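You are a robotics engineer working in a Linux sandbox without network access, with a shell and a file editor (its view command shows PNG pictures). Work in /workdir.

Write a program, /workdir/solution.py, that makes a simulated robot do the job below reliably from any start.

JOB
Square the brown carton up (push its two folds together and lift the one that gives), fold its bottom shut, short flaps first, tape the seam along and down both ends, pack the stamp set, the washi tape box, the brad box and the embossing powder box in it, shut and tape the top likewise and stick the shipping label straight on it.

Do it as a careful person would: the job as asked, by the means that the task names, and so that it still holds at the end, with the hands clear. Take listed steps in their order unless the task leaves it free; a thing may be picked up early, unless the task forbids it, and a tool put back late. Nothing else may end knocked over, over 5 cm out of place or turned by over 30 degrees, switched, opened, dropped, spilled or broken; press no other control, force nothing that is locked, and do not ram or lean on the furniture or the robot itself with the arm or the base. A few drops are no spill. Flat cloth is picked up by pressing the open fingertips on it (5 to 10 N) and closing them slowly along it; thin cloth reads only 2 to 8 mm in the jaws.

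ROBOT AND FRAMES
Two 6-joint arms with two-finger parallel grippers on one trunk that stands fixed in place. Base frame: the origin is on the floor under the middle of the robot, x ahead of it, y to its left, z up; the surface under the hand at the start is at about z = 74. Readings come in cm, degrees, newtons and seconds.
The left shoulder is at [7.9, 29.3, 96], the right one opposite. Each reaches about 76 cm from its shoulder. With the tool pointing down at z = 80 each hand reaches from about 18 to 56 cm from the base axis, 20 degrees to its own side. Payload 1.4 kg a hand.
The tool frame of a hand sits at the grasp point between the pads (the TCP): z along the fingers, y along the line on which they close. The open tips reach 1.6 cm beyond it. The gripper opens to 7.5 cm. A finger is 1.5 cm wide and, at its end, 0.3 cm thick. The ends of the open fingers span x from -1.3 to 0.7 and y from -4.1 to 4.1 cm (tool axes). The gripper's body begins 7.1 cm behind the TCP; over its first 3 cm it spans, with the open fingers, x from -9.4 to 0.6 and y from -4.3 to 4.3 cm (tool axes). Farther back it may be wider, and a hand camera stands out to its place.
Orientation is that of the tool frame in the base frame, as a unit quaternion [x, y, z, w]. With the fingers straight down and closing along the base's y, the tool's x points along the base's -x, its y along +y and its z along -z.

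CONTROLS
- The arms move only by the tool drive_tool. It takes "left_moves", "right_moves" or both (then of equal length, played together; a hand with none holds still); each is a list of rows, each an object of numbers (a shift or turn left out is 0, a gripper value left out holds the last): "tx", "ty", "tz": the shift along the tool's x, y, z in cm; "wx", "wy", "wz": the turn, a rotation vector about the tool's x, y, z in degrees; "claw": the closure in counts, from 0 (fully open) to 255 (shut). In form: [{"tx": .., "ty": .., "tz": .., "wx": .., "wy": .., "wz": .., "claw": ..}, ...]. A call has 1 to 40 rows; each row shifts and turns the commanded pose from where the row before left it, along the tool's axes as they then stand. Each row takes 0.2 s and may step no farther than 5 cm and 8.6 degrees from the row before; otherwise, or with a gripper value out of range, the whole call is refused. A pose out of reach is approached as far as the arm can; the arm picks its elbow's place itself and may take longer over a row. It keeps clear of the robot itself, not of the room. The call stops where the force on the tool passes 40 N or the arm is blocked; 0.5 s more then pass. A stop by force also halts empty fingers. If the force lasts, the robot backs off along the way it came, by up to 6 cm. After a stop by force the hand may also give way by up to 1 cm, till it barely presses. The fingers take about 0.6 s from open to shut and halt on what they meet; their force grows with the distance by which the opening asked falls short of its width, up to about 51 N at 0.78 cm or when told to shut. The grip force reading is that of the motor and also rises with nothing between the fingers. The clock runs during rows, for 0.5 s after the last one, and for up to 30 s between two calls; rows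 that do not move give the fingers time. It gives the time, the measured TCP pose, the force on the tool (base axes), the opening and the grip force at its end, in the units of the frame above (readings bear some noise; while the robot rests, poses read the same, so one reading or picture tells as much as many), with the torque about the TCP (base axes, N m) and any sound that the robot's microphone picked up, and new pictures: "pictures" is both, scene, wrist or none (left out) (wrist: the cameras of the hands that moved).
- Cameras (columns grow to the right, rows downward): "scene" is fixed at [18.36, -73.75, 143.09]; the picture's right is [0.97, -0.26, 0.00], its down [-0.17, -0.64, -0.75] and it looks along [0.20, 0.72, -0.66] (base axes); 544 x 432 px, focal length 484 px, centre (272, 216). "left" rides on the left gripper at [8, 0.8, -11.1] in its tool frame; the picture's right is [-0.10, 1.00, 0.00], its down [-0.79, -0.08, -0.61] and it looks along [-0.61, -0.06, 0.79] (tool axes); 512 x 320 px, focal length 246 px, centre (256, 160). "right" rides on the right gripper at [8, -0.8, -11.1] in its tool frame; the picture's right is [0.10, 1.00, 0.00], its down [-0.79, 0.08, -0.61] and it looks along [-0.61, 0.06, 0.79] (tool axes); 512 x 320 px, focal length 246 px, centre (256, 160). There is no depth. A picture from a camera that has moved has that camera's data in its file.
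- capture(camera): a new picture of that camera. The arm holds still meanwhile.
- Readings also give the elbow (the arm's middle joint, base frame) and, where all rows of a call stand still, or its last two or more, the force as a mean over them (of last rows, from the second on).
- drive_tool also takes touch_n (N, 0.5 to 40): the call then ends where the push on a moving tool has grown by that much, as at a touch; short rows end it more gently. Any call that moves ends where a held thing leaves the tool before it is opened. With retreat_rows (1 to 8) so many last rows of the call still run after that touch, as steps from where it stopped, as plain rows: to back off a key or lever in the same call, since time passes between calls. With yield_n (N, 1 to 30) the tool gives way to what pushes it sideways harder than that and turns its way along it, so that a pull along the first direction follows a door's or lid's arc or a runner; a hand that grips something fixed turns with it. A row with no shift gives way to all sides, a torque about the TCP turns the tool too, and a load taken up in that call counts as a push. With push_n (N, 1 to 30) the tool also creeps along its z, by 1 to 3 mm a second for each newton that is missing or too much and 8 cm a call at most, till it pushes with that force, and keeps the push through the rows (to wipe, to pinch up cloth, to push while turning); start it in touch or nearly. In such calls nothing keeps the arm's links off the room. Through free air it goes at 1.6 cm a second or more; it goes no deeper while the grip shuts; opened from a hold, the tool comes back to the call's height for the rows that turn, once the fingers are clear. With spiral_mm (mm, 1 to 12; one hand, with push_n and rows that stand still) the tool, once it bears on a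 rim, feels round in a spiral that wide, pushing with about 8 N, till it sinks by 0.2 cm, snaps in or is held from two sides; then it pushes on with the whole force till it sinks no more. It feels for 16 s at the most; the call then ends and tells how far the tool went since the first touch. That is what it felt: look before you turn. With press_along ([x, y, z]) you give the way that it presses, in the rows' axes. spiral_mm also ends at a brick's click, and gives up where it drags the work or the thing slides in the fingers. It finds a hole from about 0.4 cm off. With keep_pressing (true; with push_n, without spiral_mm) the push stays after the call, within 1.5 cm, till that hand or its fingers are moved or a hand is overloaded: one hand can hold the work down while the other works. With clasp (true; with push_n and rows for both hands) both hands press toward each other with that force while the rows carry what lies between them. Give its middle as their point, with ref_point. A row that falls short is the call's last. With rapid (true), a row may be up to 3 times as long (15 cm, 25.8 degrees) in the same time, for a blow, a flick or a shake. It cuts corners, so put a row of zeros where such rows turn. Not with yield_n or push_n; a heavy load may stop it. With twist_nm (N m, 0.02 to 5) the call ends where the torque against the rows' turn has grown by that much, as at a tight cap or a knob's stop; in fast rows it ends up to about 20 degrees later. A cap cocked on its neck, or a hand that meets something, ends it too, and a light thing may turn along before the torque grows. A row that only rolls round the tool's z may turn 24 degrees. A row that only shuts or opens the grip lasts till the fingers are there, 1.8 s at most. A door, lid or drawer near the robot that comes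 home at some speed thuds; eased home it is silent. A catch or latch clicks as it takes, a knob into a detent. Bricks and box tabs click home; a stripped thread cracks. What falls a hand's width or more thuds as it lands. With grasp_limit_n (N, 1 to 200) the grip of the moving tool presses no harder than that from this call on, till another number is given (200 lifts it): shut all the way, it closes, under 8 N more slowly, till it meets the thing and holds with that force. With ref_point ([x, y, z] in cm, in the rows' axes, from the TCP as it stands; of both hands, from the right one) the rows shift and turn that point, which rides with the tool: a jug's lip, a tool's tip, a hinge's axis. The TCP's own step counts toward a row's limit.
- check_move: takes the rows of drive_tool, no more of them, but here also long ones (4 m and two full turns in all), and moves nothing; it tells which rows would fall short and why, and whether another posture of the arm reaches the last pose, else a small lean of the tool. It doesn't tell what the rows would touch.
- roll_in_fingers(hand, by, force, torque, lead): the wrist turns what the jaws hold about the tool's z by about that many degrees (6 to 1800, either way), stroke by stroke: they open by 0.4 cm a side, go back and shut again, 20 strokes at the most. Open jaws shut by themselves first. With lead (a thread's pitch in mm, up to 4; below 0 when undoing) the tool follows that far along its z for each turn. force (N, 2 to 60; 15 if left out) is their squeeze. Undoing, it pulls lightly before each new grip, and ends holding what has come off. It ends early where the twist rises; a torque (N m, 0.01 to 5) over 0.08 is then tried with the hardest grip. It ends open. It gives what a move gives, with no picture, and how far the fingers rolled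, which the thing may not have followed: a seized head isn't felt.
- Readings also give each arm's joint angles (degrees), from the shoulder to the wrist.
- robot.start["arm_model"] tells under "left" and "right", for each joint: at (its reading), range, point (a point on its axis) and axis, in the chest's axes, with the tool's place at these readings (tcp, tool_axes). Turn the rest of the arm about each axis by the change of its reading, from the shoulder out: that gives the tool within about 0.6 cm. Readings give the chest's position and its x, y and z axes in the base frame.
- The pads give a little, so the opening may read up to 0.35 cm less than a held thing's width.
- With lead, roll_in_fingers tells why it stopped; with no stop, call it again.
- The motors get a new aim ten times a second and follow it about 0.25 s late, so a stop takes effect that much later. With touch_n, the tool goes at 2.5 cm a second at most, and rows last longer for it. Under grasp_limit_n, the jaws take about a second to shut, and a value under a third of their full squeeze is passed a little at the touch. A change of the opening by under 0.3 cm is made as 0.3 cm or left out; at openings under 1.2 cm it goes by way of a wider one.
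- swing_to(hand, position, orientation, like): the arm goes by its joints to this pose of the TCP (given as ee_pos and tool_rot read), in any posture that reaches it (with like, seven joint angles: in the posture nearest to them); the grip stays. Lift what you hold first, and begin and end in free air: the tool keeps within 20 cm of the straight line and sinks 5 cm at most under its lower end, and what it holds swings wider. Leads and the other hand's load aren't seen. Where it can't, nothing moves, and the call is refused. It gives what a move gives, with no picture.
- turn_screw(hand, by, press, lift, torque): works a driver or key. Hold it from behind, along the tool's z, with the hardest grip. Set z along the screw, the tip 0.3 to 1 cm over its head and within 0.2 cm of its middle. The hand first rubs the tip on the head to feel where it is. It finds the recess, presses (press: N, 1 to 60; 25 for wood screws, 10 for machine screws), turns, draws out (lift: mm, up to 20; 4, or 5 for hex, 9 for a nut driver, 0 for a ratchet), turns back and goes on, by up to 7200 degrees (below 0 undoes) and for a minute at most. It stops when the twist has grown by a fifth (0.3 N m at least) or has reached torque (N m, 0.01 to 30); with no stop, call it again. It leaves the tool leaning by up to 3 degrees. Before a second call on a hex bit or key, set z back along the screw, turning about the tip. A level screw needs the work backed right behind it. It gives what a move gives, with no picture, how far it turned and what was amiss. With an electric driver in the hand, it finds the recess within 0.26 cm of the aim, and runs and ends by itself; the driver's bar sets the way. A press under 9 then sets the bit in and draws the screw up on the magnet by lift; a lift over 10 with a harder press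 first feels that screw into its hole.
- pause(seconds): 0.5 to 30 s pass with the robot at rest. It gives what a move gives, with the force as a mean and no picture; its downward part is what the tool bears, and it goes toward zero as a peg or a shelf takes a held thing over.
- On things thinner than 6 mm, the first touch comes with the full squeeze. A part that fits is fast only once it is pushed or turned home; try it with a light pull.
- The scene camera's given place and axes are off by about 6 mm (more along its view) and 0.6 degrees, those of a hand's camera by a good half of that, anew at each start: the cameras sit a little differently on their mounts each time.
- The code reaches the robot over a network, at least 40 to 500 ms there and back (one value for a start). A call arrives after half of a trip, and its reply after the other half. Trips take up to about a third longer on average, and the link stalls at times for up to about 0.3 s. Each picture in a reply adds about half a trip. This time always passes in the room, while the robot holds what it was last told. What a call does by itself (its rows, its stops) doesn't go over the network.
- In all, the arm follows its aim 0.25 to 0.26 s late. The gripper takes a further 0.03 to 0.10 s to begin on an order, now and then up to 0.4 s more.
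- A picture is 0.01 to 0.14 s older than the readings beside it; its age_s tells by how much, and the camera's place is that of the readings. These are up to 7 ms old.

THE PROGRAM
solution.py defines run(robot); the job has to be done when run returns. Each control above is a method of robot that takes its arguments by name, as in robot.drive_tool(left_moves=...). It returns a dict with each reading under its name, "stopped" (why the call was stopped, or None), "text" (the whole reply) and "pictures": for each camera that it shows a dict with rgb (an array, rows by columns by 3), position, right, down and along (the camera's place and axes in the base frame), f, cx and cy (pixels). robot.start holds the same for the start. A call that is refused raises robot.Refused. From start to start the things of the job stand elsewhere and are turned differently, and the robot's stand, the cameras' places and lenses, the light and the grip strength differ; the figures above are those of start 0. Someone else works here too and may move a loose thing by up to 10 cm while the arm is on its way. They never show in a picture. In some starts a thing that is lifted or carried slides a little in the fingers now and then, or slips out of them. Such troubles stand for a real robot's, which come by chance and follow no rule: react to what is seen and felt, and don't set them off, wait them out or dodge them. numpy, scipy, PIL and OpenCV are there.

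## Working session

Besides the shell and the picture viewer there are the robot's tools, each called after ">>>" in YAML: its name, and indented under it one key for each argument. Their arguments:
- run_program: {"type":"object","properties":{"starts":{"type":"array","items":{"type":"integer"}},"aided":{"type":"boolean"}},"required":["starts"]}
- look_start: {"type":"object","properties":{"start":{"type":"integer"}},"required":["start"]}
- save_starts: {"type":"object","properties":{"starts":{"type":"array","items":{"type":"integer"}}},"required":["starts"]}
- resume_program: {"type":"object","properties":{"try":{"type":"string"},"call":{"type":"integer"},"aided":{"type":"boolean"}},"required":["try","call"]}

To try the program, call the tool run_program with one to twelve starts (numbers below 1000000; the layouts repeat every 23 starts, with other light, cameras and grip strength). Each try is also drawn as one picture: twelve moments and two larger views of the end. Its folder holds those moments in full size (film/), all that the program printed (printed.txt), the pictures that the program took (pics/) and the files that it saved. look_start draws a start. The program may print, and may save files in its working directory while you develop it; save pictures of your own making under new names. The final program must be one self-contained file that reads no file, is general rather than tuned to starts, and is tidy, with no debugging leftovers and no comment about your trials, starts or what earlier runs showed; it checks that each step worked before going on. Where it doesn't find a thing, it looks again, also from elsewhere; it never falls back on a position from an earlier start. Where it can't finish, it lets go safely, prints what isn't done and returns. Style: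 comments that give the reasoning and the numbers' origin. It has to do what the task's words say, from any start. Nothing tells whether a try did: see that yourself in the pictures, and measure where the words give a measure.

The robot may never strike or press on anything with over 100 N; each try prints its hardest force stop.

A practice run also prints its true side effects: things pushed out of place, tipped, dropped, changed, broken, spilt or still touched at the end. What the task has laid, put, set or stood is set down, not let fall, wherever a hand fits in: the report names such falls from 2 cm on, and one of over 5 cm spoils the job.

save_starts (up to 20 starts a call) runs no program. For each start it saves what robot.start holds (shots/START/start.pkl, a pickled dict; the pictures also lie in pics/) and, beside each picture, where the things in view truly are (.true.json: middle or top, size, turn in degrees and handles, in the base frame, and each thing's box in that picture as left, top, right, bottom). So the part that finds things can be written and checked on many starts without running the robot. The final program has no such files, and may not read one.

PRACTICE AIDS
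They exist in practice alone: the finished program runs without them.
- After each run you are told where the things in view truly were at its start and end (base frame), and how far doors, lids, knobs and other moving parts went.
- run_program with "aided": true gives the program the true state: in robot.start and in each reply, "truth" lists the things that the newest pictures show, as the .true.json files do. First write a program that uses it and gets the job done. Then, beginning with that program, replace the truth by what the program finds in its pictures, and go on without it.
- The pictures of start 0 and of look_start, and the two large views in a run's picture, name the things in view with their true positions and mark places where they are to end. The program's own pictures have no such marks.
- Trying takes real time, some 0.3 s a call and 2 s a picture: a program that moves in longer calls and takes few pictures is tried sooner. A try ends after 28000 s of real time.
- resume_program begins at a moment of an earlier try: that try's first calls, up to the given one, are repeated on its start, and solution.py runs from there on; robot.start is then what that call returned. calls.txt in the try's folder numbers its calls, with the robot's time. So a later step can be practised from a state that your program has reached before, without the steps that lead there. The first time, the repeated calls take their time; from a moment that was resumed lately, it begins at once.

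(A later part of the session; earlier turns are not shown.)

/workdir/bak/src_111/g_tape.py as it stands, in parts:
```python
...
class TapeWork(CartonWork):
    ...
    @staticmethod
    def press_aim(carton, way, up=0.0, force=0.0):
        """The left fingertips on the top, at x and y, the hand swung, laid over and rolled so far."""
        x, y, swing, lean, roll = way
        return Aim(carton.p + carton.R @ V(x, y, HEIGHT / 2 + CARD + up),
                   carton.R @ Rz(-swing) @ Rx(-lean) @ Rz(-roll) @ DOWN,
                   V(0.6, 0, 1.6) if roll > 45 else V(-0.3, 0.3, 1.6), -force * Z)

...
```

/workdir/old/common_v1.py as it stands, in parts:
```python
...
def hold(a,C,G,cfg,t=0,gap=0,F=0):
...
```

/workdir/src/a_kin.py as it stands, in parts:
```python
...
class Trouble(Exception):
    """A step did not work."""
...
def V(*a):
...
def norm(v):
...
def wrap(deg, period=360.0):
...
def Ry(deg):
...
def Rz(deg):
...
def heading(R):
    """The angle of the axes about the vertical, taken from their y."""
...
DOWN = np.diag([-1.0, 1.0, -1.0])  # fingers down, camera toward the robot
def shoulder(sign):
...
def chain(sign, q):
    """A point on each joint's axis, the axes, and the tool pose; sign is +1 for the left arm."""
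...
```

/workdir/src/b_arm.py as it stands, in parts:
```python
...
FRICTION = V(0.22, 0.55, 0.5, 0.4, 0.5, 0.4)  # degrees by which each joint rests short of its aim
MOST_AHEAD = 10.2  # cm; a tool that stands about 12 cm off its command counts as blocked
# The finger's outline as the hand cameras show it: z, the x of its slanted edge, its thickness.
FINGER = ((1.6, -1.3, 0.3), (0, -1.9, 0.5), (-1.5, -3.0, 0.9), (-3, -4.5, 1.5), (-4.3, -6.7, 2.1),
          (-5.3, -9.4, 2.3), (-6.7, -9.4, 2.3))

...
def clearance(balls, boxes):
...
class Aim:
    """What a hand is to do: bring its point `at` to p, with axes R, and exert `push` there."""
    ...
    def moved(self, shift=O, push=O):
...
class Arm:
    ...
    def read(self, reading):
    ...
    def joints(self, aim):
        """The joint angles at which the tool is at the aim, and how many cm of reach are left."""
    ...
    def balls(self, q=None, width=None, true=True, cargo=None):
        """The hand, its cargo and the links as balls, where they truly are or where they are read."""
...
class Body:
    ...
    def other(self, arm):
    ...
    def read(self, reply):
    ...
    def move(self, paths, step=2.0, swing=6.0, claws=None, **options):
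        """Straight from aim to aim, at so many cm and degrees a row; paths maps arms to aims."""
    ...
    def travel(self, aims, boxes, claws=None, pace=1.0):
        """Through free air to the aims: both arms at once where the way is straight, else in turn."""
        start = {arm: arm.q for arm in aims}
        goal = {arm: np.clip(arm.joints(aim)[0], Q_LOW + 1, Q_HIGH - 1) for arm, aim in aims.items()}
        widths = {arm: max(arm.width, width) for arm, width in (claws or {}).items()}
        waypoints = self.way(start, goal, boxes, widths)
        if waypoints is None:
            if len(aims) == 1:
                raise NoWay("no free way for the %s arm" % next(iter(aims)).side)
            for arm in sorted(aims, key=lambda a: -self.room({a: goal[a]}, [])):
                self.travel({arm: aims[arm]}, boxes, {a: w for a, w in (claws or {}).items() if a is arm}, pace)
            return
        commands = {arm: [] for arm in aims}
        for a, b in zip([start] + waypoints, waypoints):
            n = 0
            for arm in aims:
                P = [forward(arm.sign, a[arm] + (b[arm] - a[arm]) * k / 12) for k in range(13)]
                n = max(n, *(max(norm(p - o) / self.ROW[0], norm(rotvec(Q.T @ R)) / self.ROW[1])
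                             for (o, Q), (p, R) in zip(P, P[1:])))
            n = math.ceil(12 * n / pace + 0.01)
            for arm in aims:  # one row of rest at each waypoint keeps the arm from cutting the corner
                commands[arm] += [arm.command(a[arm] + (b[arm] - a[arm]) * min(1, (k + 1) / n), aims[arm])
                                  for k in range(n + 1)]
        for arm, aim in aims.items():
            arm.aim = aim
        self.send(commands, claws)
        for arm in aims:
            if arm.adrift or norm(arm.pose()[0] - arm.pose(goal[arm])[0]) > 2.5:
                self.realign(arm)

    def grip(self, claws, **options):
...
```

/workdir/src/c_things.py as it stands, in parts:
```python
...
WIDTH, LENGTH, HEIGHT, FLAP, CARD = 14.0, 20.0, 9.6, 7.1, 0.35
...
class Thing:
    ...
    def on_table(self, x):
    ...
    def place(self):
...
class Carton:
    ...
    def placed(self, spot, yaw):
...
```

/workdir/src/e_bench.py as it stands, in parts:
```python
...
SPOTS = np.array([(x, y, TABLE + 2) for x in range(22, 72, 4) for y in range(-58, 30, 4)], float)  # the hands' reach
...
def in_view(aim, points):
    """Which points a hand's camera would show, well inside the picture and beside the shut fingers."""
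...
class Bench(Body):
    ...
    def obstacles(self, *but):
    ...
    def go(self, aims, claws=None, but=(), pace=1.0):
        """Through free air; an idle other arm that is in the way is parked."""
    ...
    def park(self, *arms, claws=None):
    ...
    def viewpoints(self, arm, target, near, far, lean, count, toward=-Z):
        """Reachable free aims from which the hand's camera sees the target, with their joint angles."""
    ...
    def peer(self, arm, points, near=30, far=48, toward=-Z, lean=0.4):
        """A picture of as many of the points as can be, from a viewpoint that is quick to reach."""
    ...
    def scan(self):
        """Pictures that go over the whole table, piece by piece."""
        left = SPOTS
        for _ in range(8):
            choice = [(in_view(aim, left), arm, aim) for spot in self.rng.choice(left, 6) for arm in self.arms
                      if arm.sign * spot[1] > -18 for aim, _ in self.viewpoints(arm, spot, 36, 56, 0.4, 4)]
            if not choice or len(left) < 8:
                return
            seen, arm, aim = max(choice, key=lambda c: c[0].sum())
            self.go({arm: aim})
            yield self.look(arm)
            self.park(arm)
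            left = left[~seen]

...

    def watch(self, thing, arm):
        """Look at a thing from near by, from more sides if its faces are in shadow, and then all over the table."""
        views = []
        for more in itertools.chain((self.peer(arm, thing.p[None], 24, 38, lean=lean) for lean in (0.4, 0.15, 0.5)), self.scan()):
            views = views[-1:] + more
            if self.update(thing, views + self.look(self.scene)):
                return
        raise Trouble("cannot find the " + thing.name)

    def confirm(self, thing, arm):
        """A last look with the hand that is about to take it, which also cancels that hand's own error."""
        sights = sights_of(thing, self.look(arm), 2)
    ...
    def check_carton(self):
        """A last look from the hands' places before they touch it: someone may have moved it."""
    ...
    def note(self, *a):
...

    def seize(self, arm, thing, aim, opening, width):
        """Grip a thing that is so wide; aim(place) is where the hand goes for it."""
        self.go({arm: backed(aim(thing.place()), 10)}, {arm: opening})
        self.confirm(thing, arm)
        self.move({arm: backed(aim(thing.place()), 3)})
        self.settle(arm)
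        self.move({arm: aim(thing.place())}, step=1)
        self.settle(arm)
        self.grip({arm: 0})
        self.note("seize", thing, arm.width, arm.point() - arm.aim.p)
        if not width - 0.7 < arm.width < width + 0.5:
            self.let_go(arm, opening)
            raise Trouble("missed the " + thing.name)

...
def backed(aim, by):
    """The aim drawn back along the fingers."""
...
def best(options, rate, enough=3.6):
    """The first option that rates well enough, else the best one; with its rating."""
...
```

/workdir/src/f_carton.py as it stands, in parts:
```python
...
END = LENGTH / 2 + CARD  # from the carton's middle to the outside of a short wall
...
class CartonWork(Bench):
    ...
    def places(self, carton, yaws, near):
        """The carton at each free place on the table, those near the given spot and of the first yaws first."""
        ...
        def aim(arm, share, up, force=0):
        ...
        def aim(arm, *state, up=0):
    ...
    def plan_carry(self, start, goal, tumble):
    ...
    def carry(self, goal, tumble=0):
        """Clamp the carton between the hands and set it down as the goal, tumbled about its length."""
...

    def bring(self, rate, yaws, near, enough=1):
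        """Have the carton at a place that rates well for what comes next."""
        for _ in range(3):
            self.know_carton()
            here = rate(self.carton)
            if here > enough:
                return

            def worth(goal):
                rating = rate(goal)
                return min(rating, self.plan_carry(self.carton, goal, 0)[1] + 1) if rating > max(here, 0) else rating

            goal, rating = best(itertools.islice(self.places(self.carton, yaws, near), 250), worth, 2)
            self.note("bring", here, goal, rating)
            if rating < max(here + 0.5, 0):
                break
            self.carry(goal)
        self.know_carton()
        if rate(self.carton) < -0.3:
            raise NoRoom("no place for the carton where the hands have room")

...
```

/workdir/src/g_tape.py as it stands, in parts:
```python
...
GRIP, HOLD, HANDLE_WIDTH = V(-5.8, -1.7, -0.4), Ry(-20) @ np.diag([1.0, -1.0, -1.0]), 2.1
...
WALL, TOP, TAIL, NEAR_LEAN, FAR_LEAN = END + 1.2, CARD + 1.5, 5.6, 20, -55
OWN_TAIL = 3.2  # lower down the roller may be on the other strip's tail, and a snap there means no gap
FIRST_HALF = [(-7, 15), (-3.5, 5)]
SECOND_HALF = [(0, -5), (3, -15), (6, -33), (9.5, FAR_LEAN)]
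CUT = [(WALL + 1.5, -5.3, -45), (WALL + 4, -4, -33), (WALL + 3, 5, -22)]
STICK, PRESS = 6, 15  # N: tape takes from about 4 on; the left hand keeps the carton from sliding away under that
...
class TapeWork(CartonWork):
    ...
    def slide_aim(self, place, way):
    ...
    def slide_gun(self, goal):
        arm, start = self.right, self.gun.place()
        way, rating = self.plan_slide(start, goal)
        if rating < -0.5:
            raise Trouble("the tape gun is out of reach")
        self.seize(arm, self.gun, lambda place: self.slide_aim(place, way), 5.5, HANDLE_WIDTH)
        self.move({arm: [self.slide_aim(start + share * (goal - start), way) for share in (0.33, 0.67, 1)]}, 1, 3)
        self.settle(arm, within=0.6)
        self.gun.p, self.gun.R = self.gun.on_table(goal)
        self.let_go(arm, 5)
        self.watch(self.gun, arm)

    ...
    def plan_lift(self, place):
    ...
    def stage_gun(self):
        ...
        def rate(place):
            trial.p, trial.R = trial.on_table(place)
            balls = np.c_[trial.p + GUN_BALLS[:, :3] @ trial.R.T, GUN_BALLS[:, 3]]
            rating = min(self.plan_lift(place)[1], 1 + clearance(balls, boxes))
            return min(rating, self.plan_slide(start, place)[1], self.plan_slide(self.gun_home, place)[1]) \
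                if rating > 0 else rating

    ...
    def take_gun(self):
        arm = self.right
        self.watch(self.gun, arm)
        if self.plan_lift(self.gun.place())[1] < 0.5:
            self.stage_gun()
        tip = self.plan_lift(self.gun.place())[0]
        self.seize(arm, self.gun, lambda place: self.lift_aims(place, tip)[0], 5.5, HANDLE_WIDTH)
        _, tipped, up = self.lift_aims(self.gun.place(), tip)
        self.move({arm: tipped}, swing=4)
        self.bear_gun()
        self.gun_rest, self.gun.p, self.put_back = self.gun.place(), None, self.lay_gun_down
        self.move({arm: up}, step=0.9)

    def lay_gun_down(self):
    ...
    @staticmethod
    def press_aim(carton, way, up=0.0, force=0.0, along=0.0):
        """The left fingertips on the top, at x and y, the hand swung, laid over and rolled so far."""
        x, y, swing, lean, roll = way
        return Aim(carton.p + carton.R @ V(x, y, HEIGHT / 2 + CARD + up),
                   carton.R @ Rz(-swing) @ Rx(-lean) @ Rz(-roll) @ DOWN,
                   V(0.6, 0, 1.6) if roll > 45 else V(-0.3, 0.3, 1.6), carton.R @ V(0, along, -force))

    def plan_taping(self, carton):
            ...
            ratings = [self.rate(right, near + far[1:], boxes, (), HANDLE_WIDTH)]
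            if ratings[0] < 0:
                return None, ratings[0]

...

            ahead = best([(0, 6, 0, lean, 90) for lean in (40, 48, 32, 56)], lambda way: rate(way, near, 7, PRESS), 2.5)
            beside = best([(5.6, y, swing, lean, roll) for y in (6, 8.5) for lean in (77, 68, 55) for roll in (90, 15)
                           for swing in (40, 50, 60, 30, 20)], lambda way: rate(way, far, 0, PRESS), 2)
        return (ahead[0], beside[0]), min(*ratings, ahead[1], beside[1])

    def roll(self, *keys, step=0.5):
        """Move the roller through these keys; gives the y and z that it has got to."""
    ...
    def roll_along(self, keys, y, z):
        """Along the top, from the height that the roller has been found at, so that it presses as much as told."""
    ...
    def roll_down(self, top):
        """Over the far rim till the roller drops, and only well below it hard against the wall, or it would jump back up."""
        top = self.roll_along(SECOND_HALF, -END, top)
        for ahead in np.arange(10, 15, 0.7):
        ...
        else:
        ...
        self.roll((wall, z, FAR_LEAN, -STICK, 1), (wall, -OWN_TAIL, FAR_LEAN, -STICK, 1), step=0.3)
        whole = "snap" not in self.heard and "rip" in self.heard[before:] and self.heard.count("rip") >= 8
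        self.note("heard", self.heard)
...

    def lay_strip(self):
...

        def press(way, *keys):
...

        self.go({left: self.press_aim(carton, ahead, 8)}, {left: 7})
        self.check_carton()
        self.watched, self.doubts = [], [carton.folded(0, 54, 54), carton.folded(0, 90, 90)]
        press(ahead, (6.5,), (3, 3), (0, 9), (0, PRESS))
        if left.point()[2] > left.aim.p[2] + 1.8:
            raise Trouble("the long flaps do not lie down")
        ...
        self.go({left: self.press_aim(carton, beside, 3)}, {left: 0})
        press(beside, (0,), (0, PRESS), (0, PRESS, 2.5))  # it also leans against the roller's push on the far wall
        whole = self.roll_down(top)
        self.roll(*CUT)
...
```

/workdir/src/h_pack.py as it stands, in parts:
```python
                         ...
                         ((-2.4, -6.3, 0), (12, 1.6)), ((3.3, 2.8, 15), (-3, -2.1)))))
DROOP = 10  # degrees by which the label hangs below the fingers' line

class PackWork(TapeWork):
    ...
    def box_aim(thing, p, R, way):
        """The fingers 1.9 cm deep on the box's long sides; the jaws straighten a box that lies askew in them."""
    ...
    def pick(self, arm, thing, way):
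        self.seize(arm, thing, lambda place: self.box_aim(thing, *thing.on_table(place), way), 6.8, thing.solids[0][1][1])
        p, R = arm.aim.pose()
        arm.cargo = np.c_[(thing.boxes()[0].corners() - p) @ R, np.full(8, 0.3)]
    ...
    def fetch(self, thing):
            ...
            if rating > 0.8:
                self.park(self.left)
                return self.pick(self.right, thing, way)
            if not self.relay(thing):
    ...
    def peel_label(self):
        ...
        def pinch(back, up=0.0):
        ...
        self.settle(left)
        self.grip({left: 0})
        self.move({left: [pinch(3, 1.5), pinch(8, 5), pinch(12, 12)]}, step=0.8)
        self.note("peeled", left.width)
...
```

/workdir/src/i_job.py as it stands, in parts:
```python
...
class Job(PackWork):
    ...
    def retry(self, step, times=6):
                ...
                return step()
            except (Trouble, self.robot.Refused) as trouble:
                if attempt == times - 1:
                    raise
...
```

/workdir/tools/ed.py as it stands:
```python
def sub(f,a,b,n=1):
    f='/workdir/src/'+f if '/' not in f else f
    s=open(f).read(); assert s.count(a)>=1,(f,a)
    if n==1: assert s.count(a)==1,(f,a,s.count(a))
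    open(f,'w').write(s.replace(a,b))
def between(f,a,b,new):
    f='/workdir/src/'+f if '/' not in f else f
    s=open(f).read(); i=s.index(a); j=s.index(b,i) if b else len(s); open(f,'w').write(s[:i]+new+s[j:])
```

```bash
cd /workdir && cat > /tmp/e1.py <<'E'
exec(open('tools/ed.py').read())
g='src/g_tape.py'
sub(g,'''        self.move({arm: up}, step=0.9)
''','''        self.move({arm: [up.moved(FROM_ABOVE), up]}, step=0.9)
''')
sub(g,'''            rating = min(self.plan_lift(place)[1], 1 + clearance(balls, boxes))
''','''            stretch = norm((trial.p - shoulder(-1))[:2]) - 48  # farther out the arm sags by over 6 cm under the gun
            rating = min(self.plan_lift(place)[1] - max(stretch, 0) / 5, 1 + clearance(balls, boxes))
''')
sub(g,'''            if ratings[0] < 0:
                return None, ratings[0]''','''            if ratings[0] < -0.5:
                return None, ratings[0]''')
sub(g,'''            beside = best([(5.6, y, swing, lean, roll) for y in (6, 8.5) for lean''','''            # Held nearer to its corner, the carton would swing round under the roller's push on the far wall.
            beside = best([(5.6, y, swing, lean, roll) for y in (6, 4) for lean''')
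sub(g,'''        return (ahead[0], beside[0]), min(*ratings, ahead[1], beside[1])''','''        return (ahead[0], beside[0]), min(*ratings, ahead[1], 2 * beside[1])''')
sub(g,'''SECOND_HALF = [(0, -5), (3, -15), (6, -33), (9.5, FAR_LEAN)]''','''SECOND_HALF = [(0, -5), (3, -15), (6, -33), (9.5, FAR_LEAN)]''')
between(g,'''        top = self.roll_along(SECOND_HALF, -END, top)''','''        whole = "snap" not in''','''        top = self.roll_along(SECOND_HALF[:-1], -END, top)
        wall, z = self.roll((SECOND_HALF[-1][0], top, FAR_LEAN, 1, STICK))
        for ahead in np.arange(10, 15, 0.7):
            if z < top - 0.9:
                break
            wall, z = self.roll((ahead, top, FAR_LEAN, 0.5, 3), step=0.3)
        else:
            raise Trouble("the roller does not find the far rim")
        before = len(self.heard)
        for down in np.arange(2.5, 7, 0.6):
            wall, z = self.roll((wall, min(z, top - down), FAR_LEAN, -1.5, 0.5), step=0.3)
            if z < top - 2.6:
                break
        else:
            raise Trouble("the roller does not get down the far end")
        self.roll((wall, z, FAR_LEAN, -STICK, 1), (wall, min(z, -OWN_TAIL), FAR_LEAN, -STICK, 1), step=0.3)
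''')
sub(g,'''        self.go({left: self.press_aim(carton, ahead, 8)}, {left: 7})
''','''        def hold(way, *keys):
            """A stretched arm gives so far that the robot takes it for blocked; then less force has to do."""
            for force in (PRESS, 10, 8, 6.5):
                with contextlib.suppress(Stopped):
                    return press(way, *keys, (0, force))
                keys = ()
            raise Trouble("the left hand cannot hold the carton down")

        self.go({left: self.press_aim(carton, ahead, 8)}, {left: 7})
''')
sub(g,'''        press(ahead, (6.5,), (3, 3), (0, 9), (0, PRESS))
''','''        hold(ahead, (6.5,), (3, 3), (0, 9))
''')
sub(g,'''        press(beside, (0,), (0, PRESS), (0, PRESS, 2.5))  # it also leans against the roller's push on the far wall
''','''        hold(beside, (0,))
''')
sub(g,'''    def press_aim(carton, way, up=0.0, force=0.0, along=0.0):''','''    def press_aim(carton, way, up=0.0, force=0.0):''')
sub(g,'''V(-0.3, 0.3, 1.6), carton.R @ V(0, along, -force))''','''V(-0.3, 0.3, 1.6), -force * Z)''')
sub(g,'''self.seize(arm, self.gun, lambda place: self.slide_aim(place, way), 5.5, HANDLE_WIDTH)''','''self.seize(arm, self.gun, lambda place: self.slide_aim(place, way), 5.5, HANDLE_WIDTH)''')

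b='src/b_arm.py'
sub(b,'''MOST_AHEAD = 10.2  # cm; a tool that stands about 12 cm off its command counts as blocked
''','''MOST_AHEAD = 10.2  # cm; a tool that stands about 12 cm off its command counts as blocked
FROM_ABOVE = V(0, 0, 1.8)  # a loaded arm that has last sunk by this is borne by its friction too, and sags 3 cm less
FULL_GRIP = 200  # the grasp limit that lifts the limit
''')
sub(b,'''        commands = {arm: [] for arm in aims}
        for a, b in zip([start] + waypoints, waypoints):''','''        if any(arm.load for arm in aims):
            waypoints.insert(-1, {arm: arm.joints(aim.moved(FROM_ABOVE))[0] for arm, aim in aims.items()})
        commands = {arm: [] for arm in aims}
        for a, b in zip([start] + waypoints, waypoints):''')

e='src/e_bench.py'
between(e,'''        left = SPOTS
        for _ in range(8):''','''            seen, arm, aim = max(choice''','''        left = SPOTS
        for _ in range(8):
            choice = [(in_view(aim, left), arm, aim) for spot in self.rng.permutation(left)[:6] for arm in self.arms
                      if arm.sign * spot[1] > -18 for aim, _ in self.viewpoints(arm, spot, 36, 56, 0.4, 4)]
            if not choice or len(left) < 8:
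                return
''')
between(e,'''    def watch(self, thing, arm):''','''            views = views[-1:] + more''','''    def watch(self, thing, arm):
        """Look at a thing from near by, from more sides if its faces are in shadow, and then all over the table."""
        def near():
            for hand, lean in ((arm, 0.4), (arm, 0.15), (self.other(arm), 0.3), (arm, 0.5)):
                self.park(self.other(hand))
                yield self.peer(hand, thing.p[None], 24, 38 if hand is arm else 52, lean=lean)
            self.park(arm)

        views = []
        for more in itertools.chain(near(), self.scan()):
''')
sub(e,'''    def seize(self, arm, thing, aim, opening, width):''','''    def seize(self, arm, thing, aim, opening, width, squeeze=FULL_GRIP):''')
sub(e,'''        self.grip({arm: 0})
        self.note("seize"''','''        self.grip({arm: 0}, grasp_limit_n=squeeze)
        self.note("seize"''')

h='src/h_pack.py'
sub(h,'''        self.seize(arm, thing, lambda place: self.box_aim(thing, *thing.on_table(place), way), 6.8, thing.solids[0][1][1])
''','''        self.seize(arm, thing, lambda place: self.box_aim(thing, *thing.on_table(place), way), 6.8, thing.solids[0][1][1], SQUEEZE)
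''')
sub(h,'''DROOP = 10 ''','''SQUEEZE = 20  # N on a box: ample for its weight, and less than half of the full grip, which can crack it
DROOP = 10 ''')
sub(h,'''        self.grip({left: 0})
        self.move({left: [pinch(3, 1.5)''','''        self.grip({left: 0}, grasp_limit_n=FULL_GRIP)
        self.move({left: [pinch(3, 1.5)''')
sub(h,'''                self.park(self.left)
                return self.pick(self.right, thing, way)''','''                self.park(self.left)
                return self.pick(self.right, thing, way)''')

f='src/f_carton.py'
sub(f,'''    def bring(self, rate, yaws, near, enough=1):
        """Have the carton at a place that rates well for what comes next."""
        for _ in range(3):''','''    def nudge(self, goal):
        """Push the carton toward the goal with one fingertip on a wall; False if no hand gets at a wall that would do."""
        carton, boxes, yaw = self.carton, self.obstacles(self.carton), heading(self.carton.R)
        walls = [(90, END, WIDTH), (-90, END, WIDTH)] + [(0, WIDTH / 2 + CARD, LENGTH), (180, WIDTH / 2 + CARD, LENGTH)] * carton.stands()
        gap = min(0.5, clearance(carton.balls(), boxes[1:]) - 0.2)

        def outcome(push):
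            """It slides and turns as if its whole weight stood 9 cm from its middle."""
            (angle, _, length), aside, far = push
            lever = -aside * length * (1 if carton.stands() else 0.5)
            shift = far / (1 + (lever / 9)**2)
            return carton.placed(carton.p + shift * Rz(yaw + angle)[:, 0], yaw + math.degrees(shift * lever / 9**2))

        def cost(place):
            return norm((place.p - goal.p)[:2]) + abs(wrap(heading(place.R) - heading(goal.R))) / 5

        def aims(push, way):
            ((angle, half, length), aside, far), (lean, swing, roll) = push, way
            G = Rz(yaw + angle)
            touch = Aim(carton.p + G @ V(-half, aside * length * (1 if carton.stands() else 0.5), -1),
                        G @ Rz(swing) @ Ry(-lean) @ Rz(roll) @ DOWN)
            return [backed(touch.moved(-2.5 * G[:, 0]), 5)] + [touch.moved(by * G[:, 0]) for by in (-2.5, 0, far)]

        def rate(option):
            arm, push, way = option
            path = aims(push, way)
            return min(self.rate(arm, path[:3], boxes, carton.boxes()), self.rate(arm, path[3:], boxes))

        pushes = sorted(itertools.product(walls, (0, 0.33, -0.33), (6, 3.5)), key=lambda push: cost(outcome(push)))
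        pushes = [push for push in pushes if cost(outcome(push)) < cost(carton) - 1 and outcome(push).p[0] > self.near_edge + 7
                  and clearance(outcome(push).balls(), boxes[1:]) > gap]
        ways = list(itertools.product((35, 55, 15, 70), (0, 40, -40, 75, -75), (90, -90, 0)))
        option, rating = best(((arm, push, way) for push in pushes for way in ways for arm in self.arms), rate, 1.5)
        self.note("nudge", option and (option[0].side, option[1:], outcome(option[1])), rating)
        if rating < 0:
            return False
        arm, push, way = option
        hover, near, _, end = aims(push, way)
        self.park(self.other(arm))
        self.go({arm: hover}, {arm: 0})
        self.check_carton()
        self.watched, self.carton = [], outcome(push)
        self.move({arm: near})
        self.move({arm: [end, near, hover]}, step=0.7)
        return True

    def bring(self, rate, yaws, near, enough=1):
        """Have the carton at a place that rates well for what comes next."""
        for _ in range(5):''')
sub(f,'''            if rating < max(here + 0.5, 0):
                break
            self.carry(goal)
''','''            if rating >= max(here + 0.5, 0):
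                self.carry(goal)
            elif here > -0.3 or self.plan_carry(self.carton, self.carton, 0)[1] > 0.5 or \\
                    not self.nudge(next(self.places(self.carton, yaws, near), self.carton)):
                break
''')
i='src/i_job.py'
sub(i,'''            except (Trouble, self.robot.Refused) as trouble:
                if attempt''','''            except Exception as trouble:
                if attempt''')
E
python /tmp/e1.py; sed -n 75,135p src/c_things.py; cat exp/common.py; grep -n "def heading" -A6 src/a_kin.py; grep -n "grasp_limit\|def drive_tool" tools/world.py src/dev.py
```

```text
                hinge = a + slot + (HEIGHT / 2 - 0.4 * (k % 2)) * up
                flaps[end].append([hinge + (c * out + s * up) * CARD / 2, b - a - 2 * slot, FLAP * (c * up - s * out)])
        panels = np.array(walls + flaps[0] + flaps[1]) @ self.R.T
        panels[:, 0] += self.p
        return panels

    def is_tube(self):
        """Opened, but with no flap folded in to keep it square."""
        return self.shear > 20 and self.flaps.max() < 20

    def corners(self):
        a, u, v = self.panels().transpose(1, 0, 2)
        return np.vstack([a, a + u, a + v, a + u + v])

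    def moved(self, spot, R):
        """A copy with other axes that rests on the table at the spot."""
        other = Carton(V(*spot[:2], 0), R, self.shear)
        other.flaps = self.flaps.copy()
        other.p[2] = TABLE + CARD / 2 - other.corners()[:, 2].min()
        return other

    def placed(self, spot, yaw):
        return self.moved(spot, Rz(yaw - heading(self.R)) @ self.R)

    def folded(self, first, *angles):
        """A copy with the upper long flaps (first = 0) or short flaps (1) at these angles."""
        other = self.moved(self.p, self.R)
        other.flaps[0, first::2] = angles
        return other

    def sheared(self, shear):
        """A copy that lies on the same wall, opened to another angle."""
        shift = WIDTH / 2 * (cos(self.shear) - cos(shear)) * self.R[:, 1]
        return Carton(O, self.R, shear).moved(self.p + shift, self.R)

    def balls(self):
        return np.insert(self.edges()[0][:, 0], 3, CARD / 2, axis=1)

    def boxes(self):
        return [Box(a + (u + v) / 2, frame(np.cross(u, v), u), (norm(u), norm(v), CARD)) for a, u, v in self.panels()]

    def edges(self):
        """The panels' edges cut into pieces of about 2 cm, and the panel that each belongs to."""
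        pieces, owners = [], []
        for k, (a, u, v) in enumerate(self.panels()):
            shut = k >= 4 and self.flaps.flat[k - 4] > 89 and k % 2 == 0  # then the tape hides its edge
            for start, side in [(a, v)] if k < 4 else [(a, v), (a + u, v), (a, u), (a + v, u)][:4 - shut]:
                pieces += cut_up(start, side)
                owners += [k] * (len(pieces) - len(owners))
        return np.array(pieces), np.array(owners)

    def hides(self, eye, points, owners):
        """Which of the points a panel other than their own hides from the eye."""
        hidden = np.zeros(len(points), bool)
        for k, (a, u, v) in enumerate(self.panels()):
            normal = unit(np.cross(u, v))
            share = ((a - points) @ normal) / ((eye - points) @ normal + 1e-9)
            hits = points + share[:, None] * (eye - points) - a - (u + v) / 2
            inside = (np.abs(hits @ unit(u)) < norm(u) / 2 - 0.25) & (np.abs(hits @ unit(v)) < norm(v) / 2 - 0.25)
            hidden |= inside & (share > 0.002) & (share < 1) & (owners != k)
        return hidden

def fmt(a):
    if isinstance(a,Carton): return 'C(%.1f,%.1f,%.1f s%.0f)'%(*a.p[:2],heading(a.R),a.shear)
    if isinstance(a,Thing): return a.name[:5]
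    if isinstance(a,(float,np.floating)): return '%.2g'%a if abs(a)<1 else '%.1f'%a
    if isinstance(a,np.ndarray): return '['+' '.join('%.1f'%x for x in a.ravel())+']'
    if isinstance(a,(tuple,list)): return '('+' '.join(map(fmt,a))+')'
    return str(a)
def truth_line(b):
    T=b.robot.truth
    if 'brown carton left wall' not in T or 'brown carton right wall' not in T: return ''
    l,r=[V(*T['brown carton %s wall'%s]['centre']) for s in SIDES]; y=(l-r)*np.sign((l-r)[1]); m=(l+r)/2
    A=lambda n:'%.0f'%T['brown carton '+n]['now'] if 'brown carton '+n in T else '?'
    return 'true(%.1f,%.1f,%.1f,%.1f) s%s'%(*m,np.degrees(np.arctan2(-y[0],y[1])),A('right wall'))+''.join(' %s:'%e[0]+'/'.join(A('%s %s flap'%(w,e)) for w in ('left','right','front','back')) for e in ('bottom','top'))
class Dev(Job):
    def recover(s):
        if MARKS[s.done]=='end': return Job.recover(s)
        s.fails=getattr(s,'fails',0)+1; builtins.print('recover in',MARKS[s.done],'#',s.robot.n)
        if s.fails>FAILS: raise RuntimeError('too many failures')
        Job.recover(s)
    def note(s,tag,*a):
        extra=''
        if tag in ('lift','up','over','carried','shorts','flat') and FILM: snap(s,'scene','left')
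        if tag in QUIET: return
        if tag in ('roll','press') and ROLLS: snap(s,*ROLLS); extra=truth_line(s)
        if tag=='pair' and PAIR: snap(s,'scene'); extra=truth_line(s)
        if tag in ('watch','shear','lift','up','over','carried','shorts','flat'): extra=truth_line(s)
        if tag=='gun':
            t=s.robot.truth.get('red tape gun'); T=s.robot.truth
            if t and 'brown carton left wall' in T and 'brown carton right wall' in T:
                G=s.right.pose()[1]@s.hold.T; hx=unit(V(*t['centre'])-V(*t['handles'][0])); rl=V(*t['centre'])+G@ROLLER+14.15*(hx@G[:,2])*G[:,2]
                l,r=[V(*T['brown carton %s wall'%k]['centre']) for k in SIDES]; y=unit((l-r)*np.sign((l-r)[1])); c=s.carton
                extra='lateral error %.2f'%((rl-(l+r)/2)@np.cross(y,Z)-(s.right.point()-c.p)@c.R[:,0])
        if tag=='flaps': extra=truth_line(s)
        if tag in ('peeled','hanging','laid'): snap(s,'scene','left','right')
        print('#%d'%s.robot.n,tag,*map(fmt,a),extra)
MARKS='seen staged square up shut1 taped1 flip over spread stamp washi brad embos closed shut2 taped2 restored labelled end'.split()
TIMES=6; FAILS=7; FILM=False; PAIR=False; ROLLS=(); QUIET=('pair',)
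def begin(spy):
    b=Dev(spy); b.done=0; return b
def steps(b,last=None,first=None):
    if first: b.done=MARKS.index(first)
    for name,(_,step) in list(zip(MARKS,b.steps()))[b.done:]:
        t=time.time(); c=time.process_time(); b.retry(step,TIMES); b.done+=1; print('   real %.0f s cpu %.0f'%(time.time()-t,time.process_time()-c),end=' '); b.robot.mark(name,b)
        if name==last: break
87:def heading(R):
88-    """The angle of the axes about the vertical, taken from their y."""
89-    return math.degrees(math.atan2(-R[0, 1], R[1, 1]))
90-
91-
92-def frame(z, x):
93-    """Axes with z as given and x as near to the given one as can be."""
```

```bash
cd /workdir && cat > /tmp/e2.py <<'E'
exec(open('tools/ed.py').read())
f='src/f_carton.py'
between(f,'''        carton, boxes, yaw = self.carton, self.obstacles(self.carton), heading(self.carton.R)''','''        def cost(place):
            return norm((place.p - goal.p)''','''        carton, boxes, yaw = self.carton, self.obstacles(self.carton), heading(self.carton.R)
        gap, upright = min(0.5, clearance(carton.balls(), boxes[1:]) - 0.2), abs(carton.R[2, 2]) > 0.9
        walls = [(90, END, WIDTH), (-90, END, WIDTH), (0, WIDTH / 2 + CARD, LENGTH), (180, WIDTH / 2 + CARD, LENGTH)] \\
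            if upright else [(90, END, HEIGHT), (-90, END, HEIGHT)]
        pushes = [(Rz(yaw + angle), V(-half, share * length, -1), far)
                  for angle, half, length in walls for share in (0, 0.33, -0.33) for far in (6, 3.5)]

        def outcome(push):
            """It slides and turns as if its whole weight stood 9 cm from its middle."""
            G, (_, lever, _), far = push
            shift = far / (1 + (lever / 9)**2)
            return carton.placed(carton.p + shift * G[:, 0], yaw - math.degrees(shift * lever / 9**2))

''')
between(f,'''            ((angle, half, length), aside, far), (lean, swing, roll) = push, way''','''            return [backed(touch.moved''','''            (G, point, far), (lean, swing, roll) = push, way
            touch = Aim(carton.p + G @ point, G @ Rz(swing) @ Ry(-lean) @ Rz(roll) @ DOWN)
''')
between(f,'''        pushes = sorted(itertools.product(walls''','''        ways = list(itertools.product((35''','''        def helps(place):
            return cost(place) < cost(carton) - 1 and place.p[0] > self.near_edge + 7 and clearance(place.balls(), boxes[1:]) > gap

        pushes = sorted((push for push in pushes if helps(outcome(push))), key=lambda push: cost(outcome(push)))
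''')
sub(f,'''option and (option[0].side, option[1:], outcome(option[1])), rating)''','''option and (option[0].side, heading(option[1][0]), option[1][1:], option[2], outcome(option[1])), rating)''')
E
python /tmp/e2.py; cat tools/world.py; sed -n 1,60p tools/lib.py
```

```text
# planning-only dry run over layouts: world.py 0-22 [from_step] [-v]
exec(open('/workdir/tools/lib.py').read())
import sys
LAY=json.load(open('/workdir/tools/layouts.json')); VERB='-v' in sys.argv
def fmt(a):
    if isinstance(a,Carton): return 'C(%.0f,%.0f,%.0f)'%(*a.p[:2],heading(a.R))
    if isinstance(a,Thing): return a.name[:5]
    if isinstance(a,(float,np.floating)): return '%.1f'%a
    if isinstance(a,np.ndarray): return str(np.round(a,1).tolist())
    if isinstance(a,(tuple,list)): return '('+' '.join(map(fmt,a))+')'
    return str(a)
SHOW=os.environ.get('SHOW','bring').split(',')
class Rb:
    Refused=Trouble
    def pause(s,**k): pass
class FV:
    def shows(s,*a): return V(1)
def print(*a,**k):
    if a and a[0]=='Trying again:': B.out.append('AGAIN %s'%a[1])
    else: __import__('builtins').print(*a,**k)
class Dry(Job):
    def note(s,*a):
        if a[0] in SHOW or VERB: s.out.append(' '.join(map(fmt,a)))
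    def survey(s):
        L=s.L
        for k,x in L['things'].items(): t=s.things[k]; t.p,t.R=t.on_table(V(*x))
        if s.label.R[0,0]<0: s.label.R=s.label.R@Rz(180)
        s.gun.p,s.gun.R=s.gun.on_table(V(37.4+L['dx'],-46.9+L['dy'],10))
        s.carton=Carton(O,Ry(-90),2).placed(L['flat'][:2],L['flat'][2]); s.fixtures=[]
        s.near_edge=16+L['dx']
        s.fixtures=[Box(V(L['leaf'],-18.4+L['dy'],TABLE)+share*V(14.6,0,26.5)+10*X,np.eye(3),(21,43,3.4)) for share in np.linspace(.06,.95,8)]
        s.park(*s.arms,claws=dict.fromkeys(s.arms,0))
    def look(s,*c): s.pics+=len(c); return []
    def watch(s,t,arm): s.peer(arm,t.p[None],24,38)
    def watch_carton(s,*arms,views=()):
        if not views:
            for a in arms: s.peer(a,s.carton.corners(),30,48)
        s.watched=[1]; s.doubts=[]; return []
    def pause(s,t): pass
    def measure_flaps(s): s.know_carton(); return s.carton.flaps[0,::2],s.carton.flaps[0,1::2]
    def in_carton(s,t): return True
    def top_inside(s,t,v):
        s.gaps=getattr(s,'gaps',0)+1; return np.tile(V(0,6.2 if s.gaps%2 else 3,0),(50,1))
    def land(s,aims,steps=6): s.move(aims); return dict.fromkeys(aims,0)
    def bare_spots(s,*a): return 0
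    def look(s,*c): s.pics+=len(c); return [FV()] if traceback.extract_stack()[-2].name in ('peel_label','close_up') else []
    def roll(s,*keys,step=.5):
        y,z=Job.roll(s,*keys,step=step); s.heard.append('rip')
        if keys[-1][2]==NEAR_LEAN and z>.5 and y<-11: return y+2.6,1.6
        if y>10.5 and z>1: return 11.6,0
        return y,z
    def find_label(s,pose,spread):
        p,R=pose(O); n=s.pics; s.peer(s.right, p + s.label.parts[0][1] @ R.T, 22, 38, unit(-R[:, 2] - Z), 0.3)
        if s.pics==n: s.out.append('NO LABEL VIEW')
        return O
    def check_carton(s): s.pics+=3
    def confirm(s,t,a): s.expect=HANDLE_WIDTH if t is s.gun else 0 if t is s.label else t.solids[0][1][1]
    def measure_gun(s,v): pass
    def drag(s,g): s.out.append('drag '+fmt(g)); Job.drag(s,g)
    def play(s,poses,claws=None,**k):
        s.calls+=1; s.rows+=len(next(iter(poses.values())))
        for arm,P in poses.items():
            m=min(min((q-Q_LOW).min(),(Q_HIGH-q).min(),8*sp) for q,sp in (inverse(arm.sign,*x) for x in P))
            if m<1.05: s.out.append('!!margin %s %.1f %s'%(arm.side,m,'.'.join(f.name for f in traceback.extract_stack()[-5:-2])))
            arm.q=arm.joints(arm.aim)[0]; arm.reading=arm.q.copy()
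            if claws and arm in claws:
                arm.width=claws[arm] or s.expect*(traceback.extract_stack()[-3].name=='seize')
        r=s.room({a:a.q for a in poses},s.fixtures)
        if r<0.3: s.out.append('!!room %.1f %s'%(r,'.'.join(f.name for f in traceback.extract_stack()[-5:-2])))
def mk(n):
    global B
    r=Rb(); r.start=pickle.load(open(f'/workdir/shots/{n}/start.pkl','rb')); b=Dry(r); b.L=LAY[str(n)]; b.out=[]; b.calls=b.rows=b.pics=b.expect=0; B=b
    return b
def empty():
    b=mk(13); b.survey(); b.fixtures=[]; b.carton=None
    for t in b.things.values(): t.p=None
    return b
def grid(f,yaws,xs=range(50,29,-2),ys=range(-2,-31,-2)):
    print('   '+'  '.join(('yaw %d'%a).ljust(len(ys)) for a in yaws),' y',ys[0],'..',ys[-1])
    for x in xs:
        print(x,'  '.join(''.join('.' if r<0 else str(int(r)) for r in (f(x,y,a) for y in ys)) for a in yaws))
def go(n):
    b=mk(n)
    t0=time.time(); ok=True
    for name,(_,step) in zip(MARKS,b.steps()):
        t=time.time()
        try: b.retry(step,3)
        except Trouble as e: b.out.append('FAIL %s: %s %s'%(name,e,[f.name for f in traceback.extract_tb(e.__traceback__)[1:]])); ok=False; break
        except Exception: b.out.append(traceback.format_exc()[-260:]); ok=False; break
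        if time.time()-t>8: b.out.append('%s %.0fs'%(name,time.time()-t))
        if name==STOP: break
    return '%d %s %.0fs calls %d rows %d pics %d | '%(n,'ok' if ok else 'BAD',time.time()-t0,b.calls,b.rows,b.pics)+' | '.join(dict.fromkeys(b.out))
STOP=([a for a in sys.argv[2:] if a[0]!='-']+[None])[0]
if __name__=='__main__':
    from multiprocessing import Pool
    ns=list(range(23)) if sys.argv[1]=='all' else list(map(int,sys.argv[1].split(',')))
    with Pool(2) as p:
        for o in p.imap(go,ns): print(o,flush=True)
import glob,pickle,os,json
_s=''.join(open(f).read() for f in sorted(glob.glob('/workdir/src/[a-z]_*.py')))+open('/workdir/src/dev.py').read()
exec(compile(_s.replace("LOG = open('log.txt', 'w', buffering=1)",'LOG=None'),'sol','exec'))
CAL13 = dict(left=[-0.01, -0.3, 1.18, 4.31, -0.23, -1.44, 0.42, -1.06, 0.0, 2.13, -0.26, -0.65, 0.01, 0.31, -0.09, -0.12, 0.24, -0.33],
 right=[-0.67, 1.7, 0.36, -6.15, -0.88, 1.88, -0.19, -2.0, -0.01, -3.01, -0.25, -0.1, 0.25, -0.13, -0.06, -0.1, 0.18, 0.11])
def arms(cal=None,n=13):
    st=pickle.load(open(f'/workdir/shots/{n}/start.pkl','rb')); A=[Arm(s,st) for s in SIDES]
    if cal:
        for a in A: a.error=V(*cal[a.side])
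    return A
class Cam:
    def __init__(s): s.error=np.zeros(6)
def logviews(run,A,cam=None,start='*'):
    cam=cam or Cam()
    for e in pickle.load(open(glob.glob(f'/workdir/runs/{int(run):03d}_start{start}/log.pkl')[0],'rb')):
        for a in A: a.read(e['last'])
        for k,p in e['pictures'].items():
            v=View(dict(p,rgb=cv2.imdecode(p['rgb'],1)),dict(left=A[0],right=A[1],scene=cam)[k],A); v.n,v.cam,v.truth=e['n'],k,{t['name']:t for t in e['truth'] or []}
            yield v
def draw(v,pieces=(),things=(),s=1.0,text=''):
    im=v.rgb[...,::-1].copy(); im[v.hidden>0]=im[v.hidden>0]//2+np.array([60,0,0],'u1')
    im=cv2.resize(im,None,fx=s,fy=s,interpolation=cv2.INTER_CUBIC if s>1 else cv2.INTER_AREA)
    P=lambda p: np.round(((v.project(p)+.5)*s-.5)*16).astype(int)
    for e in pieces: a,b=P(np.array([e[0]*.8+e[1]*.2,e[0]*.2+e[1]*.8])); cv2.line(im,tuple(a.tolist()),tuple(b.tolist()),(255,255,0),1,cv2.LINE_AA,4)
    for t in things:
        for c,pts in t.parts:
            if t.p is not None and v.depth(t.p)>5: cv2.polylines(im,[cv2.convexHull(P(t.p+pts@t.R.T).astype('i4'))],True,(255,255,0),1,cv2.LINE_AA,4)
    cv2.putText(im,text,(3,12),0,.42,(0,255,255),1); return im
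def sheet(ims,cols=3,out='/workdir/v/a.png'):
    h=max(i.shape[0] for i in ims); w=max(i.shape[1] for i in ims); M=np.zeros(((len(ims)+cols-1)//cols*h,cols*w,3),'u1')
    for k,i in enumerate(ims): r,c=divmod(k,cols); M[r*h:r*h+i.shape[0],c*w:c*w+i.shape[1]]=i
    cv2.imwrite(out,M)
def truecarton(T):
    """carton pose from truth (z = end of bottom flaps)"""
    c=lambda n:V(*T['brown carton '+n]['centre'])
    l,r=c('left wall'),c('right wall'); y=unit(l-r); z=V(*T['brown carton right wall']['axis']); z=unit(z)
    p=(l+r)/2
    if (c('left bottom flap')-p)@z<0: z=-z
    if y[1]<0: y=-y
    y=unit(y-(y@z)*z); return p,np.column_stack([np.cross(y,z),y,z])
class R0: pass
TN={'label':'shipping label','tape gun':'red tape gun'}
def bench(run,start):
    r=R0(); r.start=pickle.load(open(f'/workdir/shots/{int(start)%23}/start.pkl','rb')); b=Bench(r)
    vs=list(logviews(run,b.arms,b.scene,start)); T={}
    for v in vs: T.update(v.truth)
    return b,vs,T
def truthplace(t,T):
    u=T[TN.get(t.name,t.name)]; return V(*u['centre'][:2],u['yaw']+90*(t.name=='label'))
def gauge(b,T):
    P=np.array([t.place()[:2] for t in b.things.values()]); Q=np.array([truthplace(t,T)[:2] for t in b.things.values()])
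    p,q=P-P.mean(0),Q-Q.mean(0); a=np.degrees(np.arctan2((p[:,0]*q[:,1]-p[:,1]*q[:,0]).sum(),(p*q).sum()))
    return (lambda x:Rz(a)@(x-V(*P.mean(0),0))+V(*Q.mean(0),0)),a
def load(run,mark,start='*'):
    exec(open('/workdir/exp/common.py').read(),globals())
    d=pickle.loads(zlib.decompress(pickle.load(open(glob.glob(f'/workdir/runs/{int(run):03d}_start{start}/marks.pkl')[0],'rb'))[mark]))
    r=R0(); r.truth=d['truth']; r.n=d['n']
    return dec(d['state'],{},r)
exec(open('/workdir/exp/common.py').read())
```

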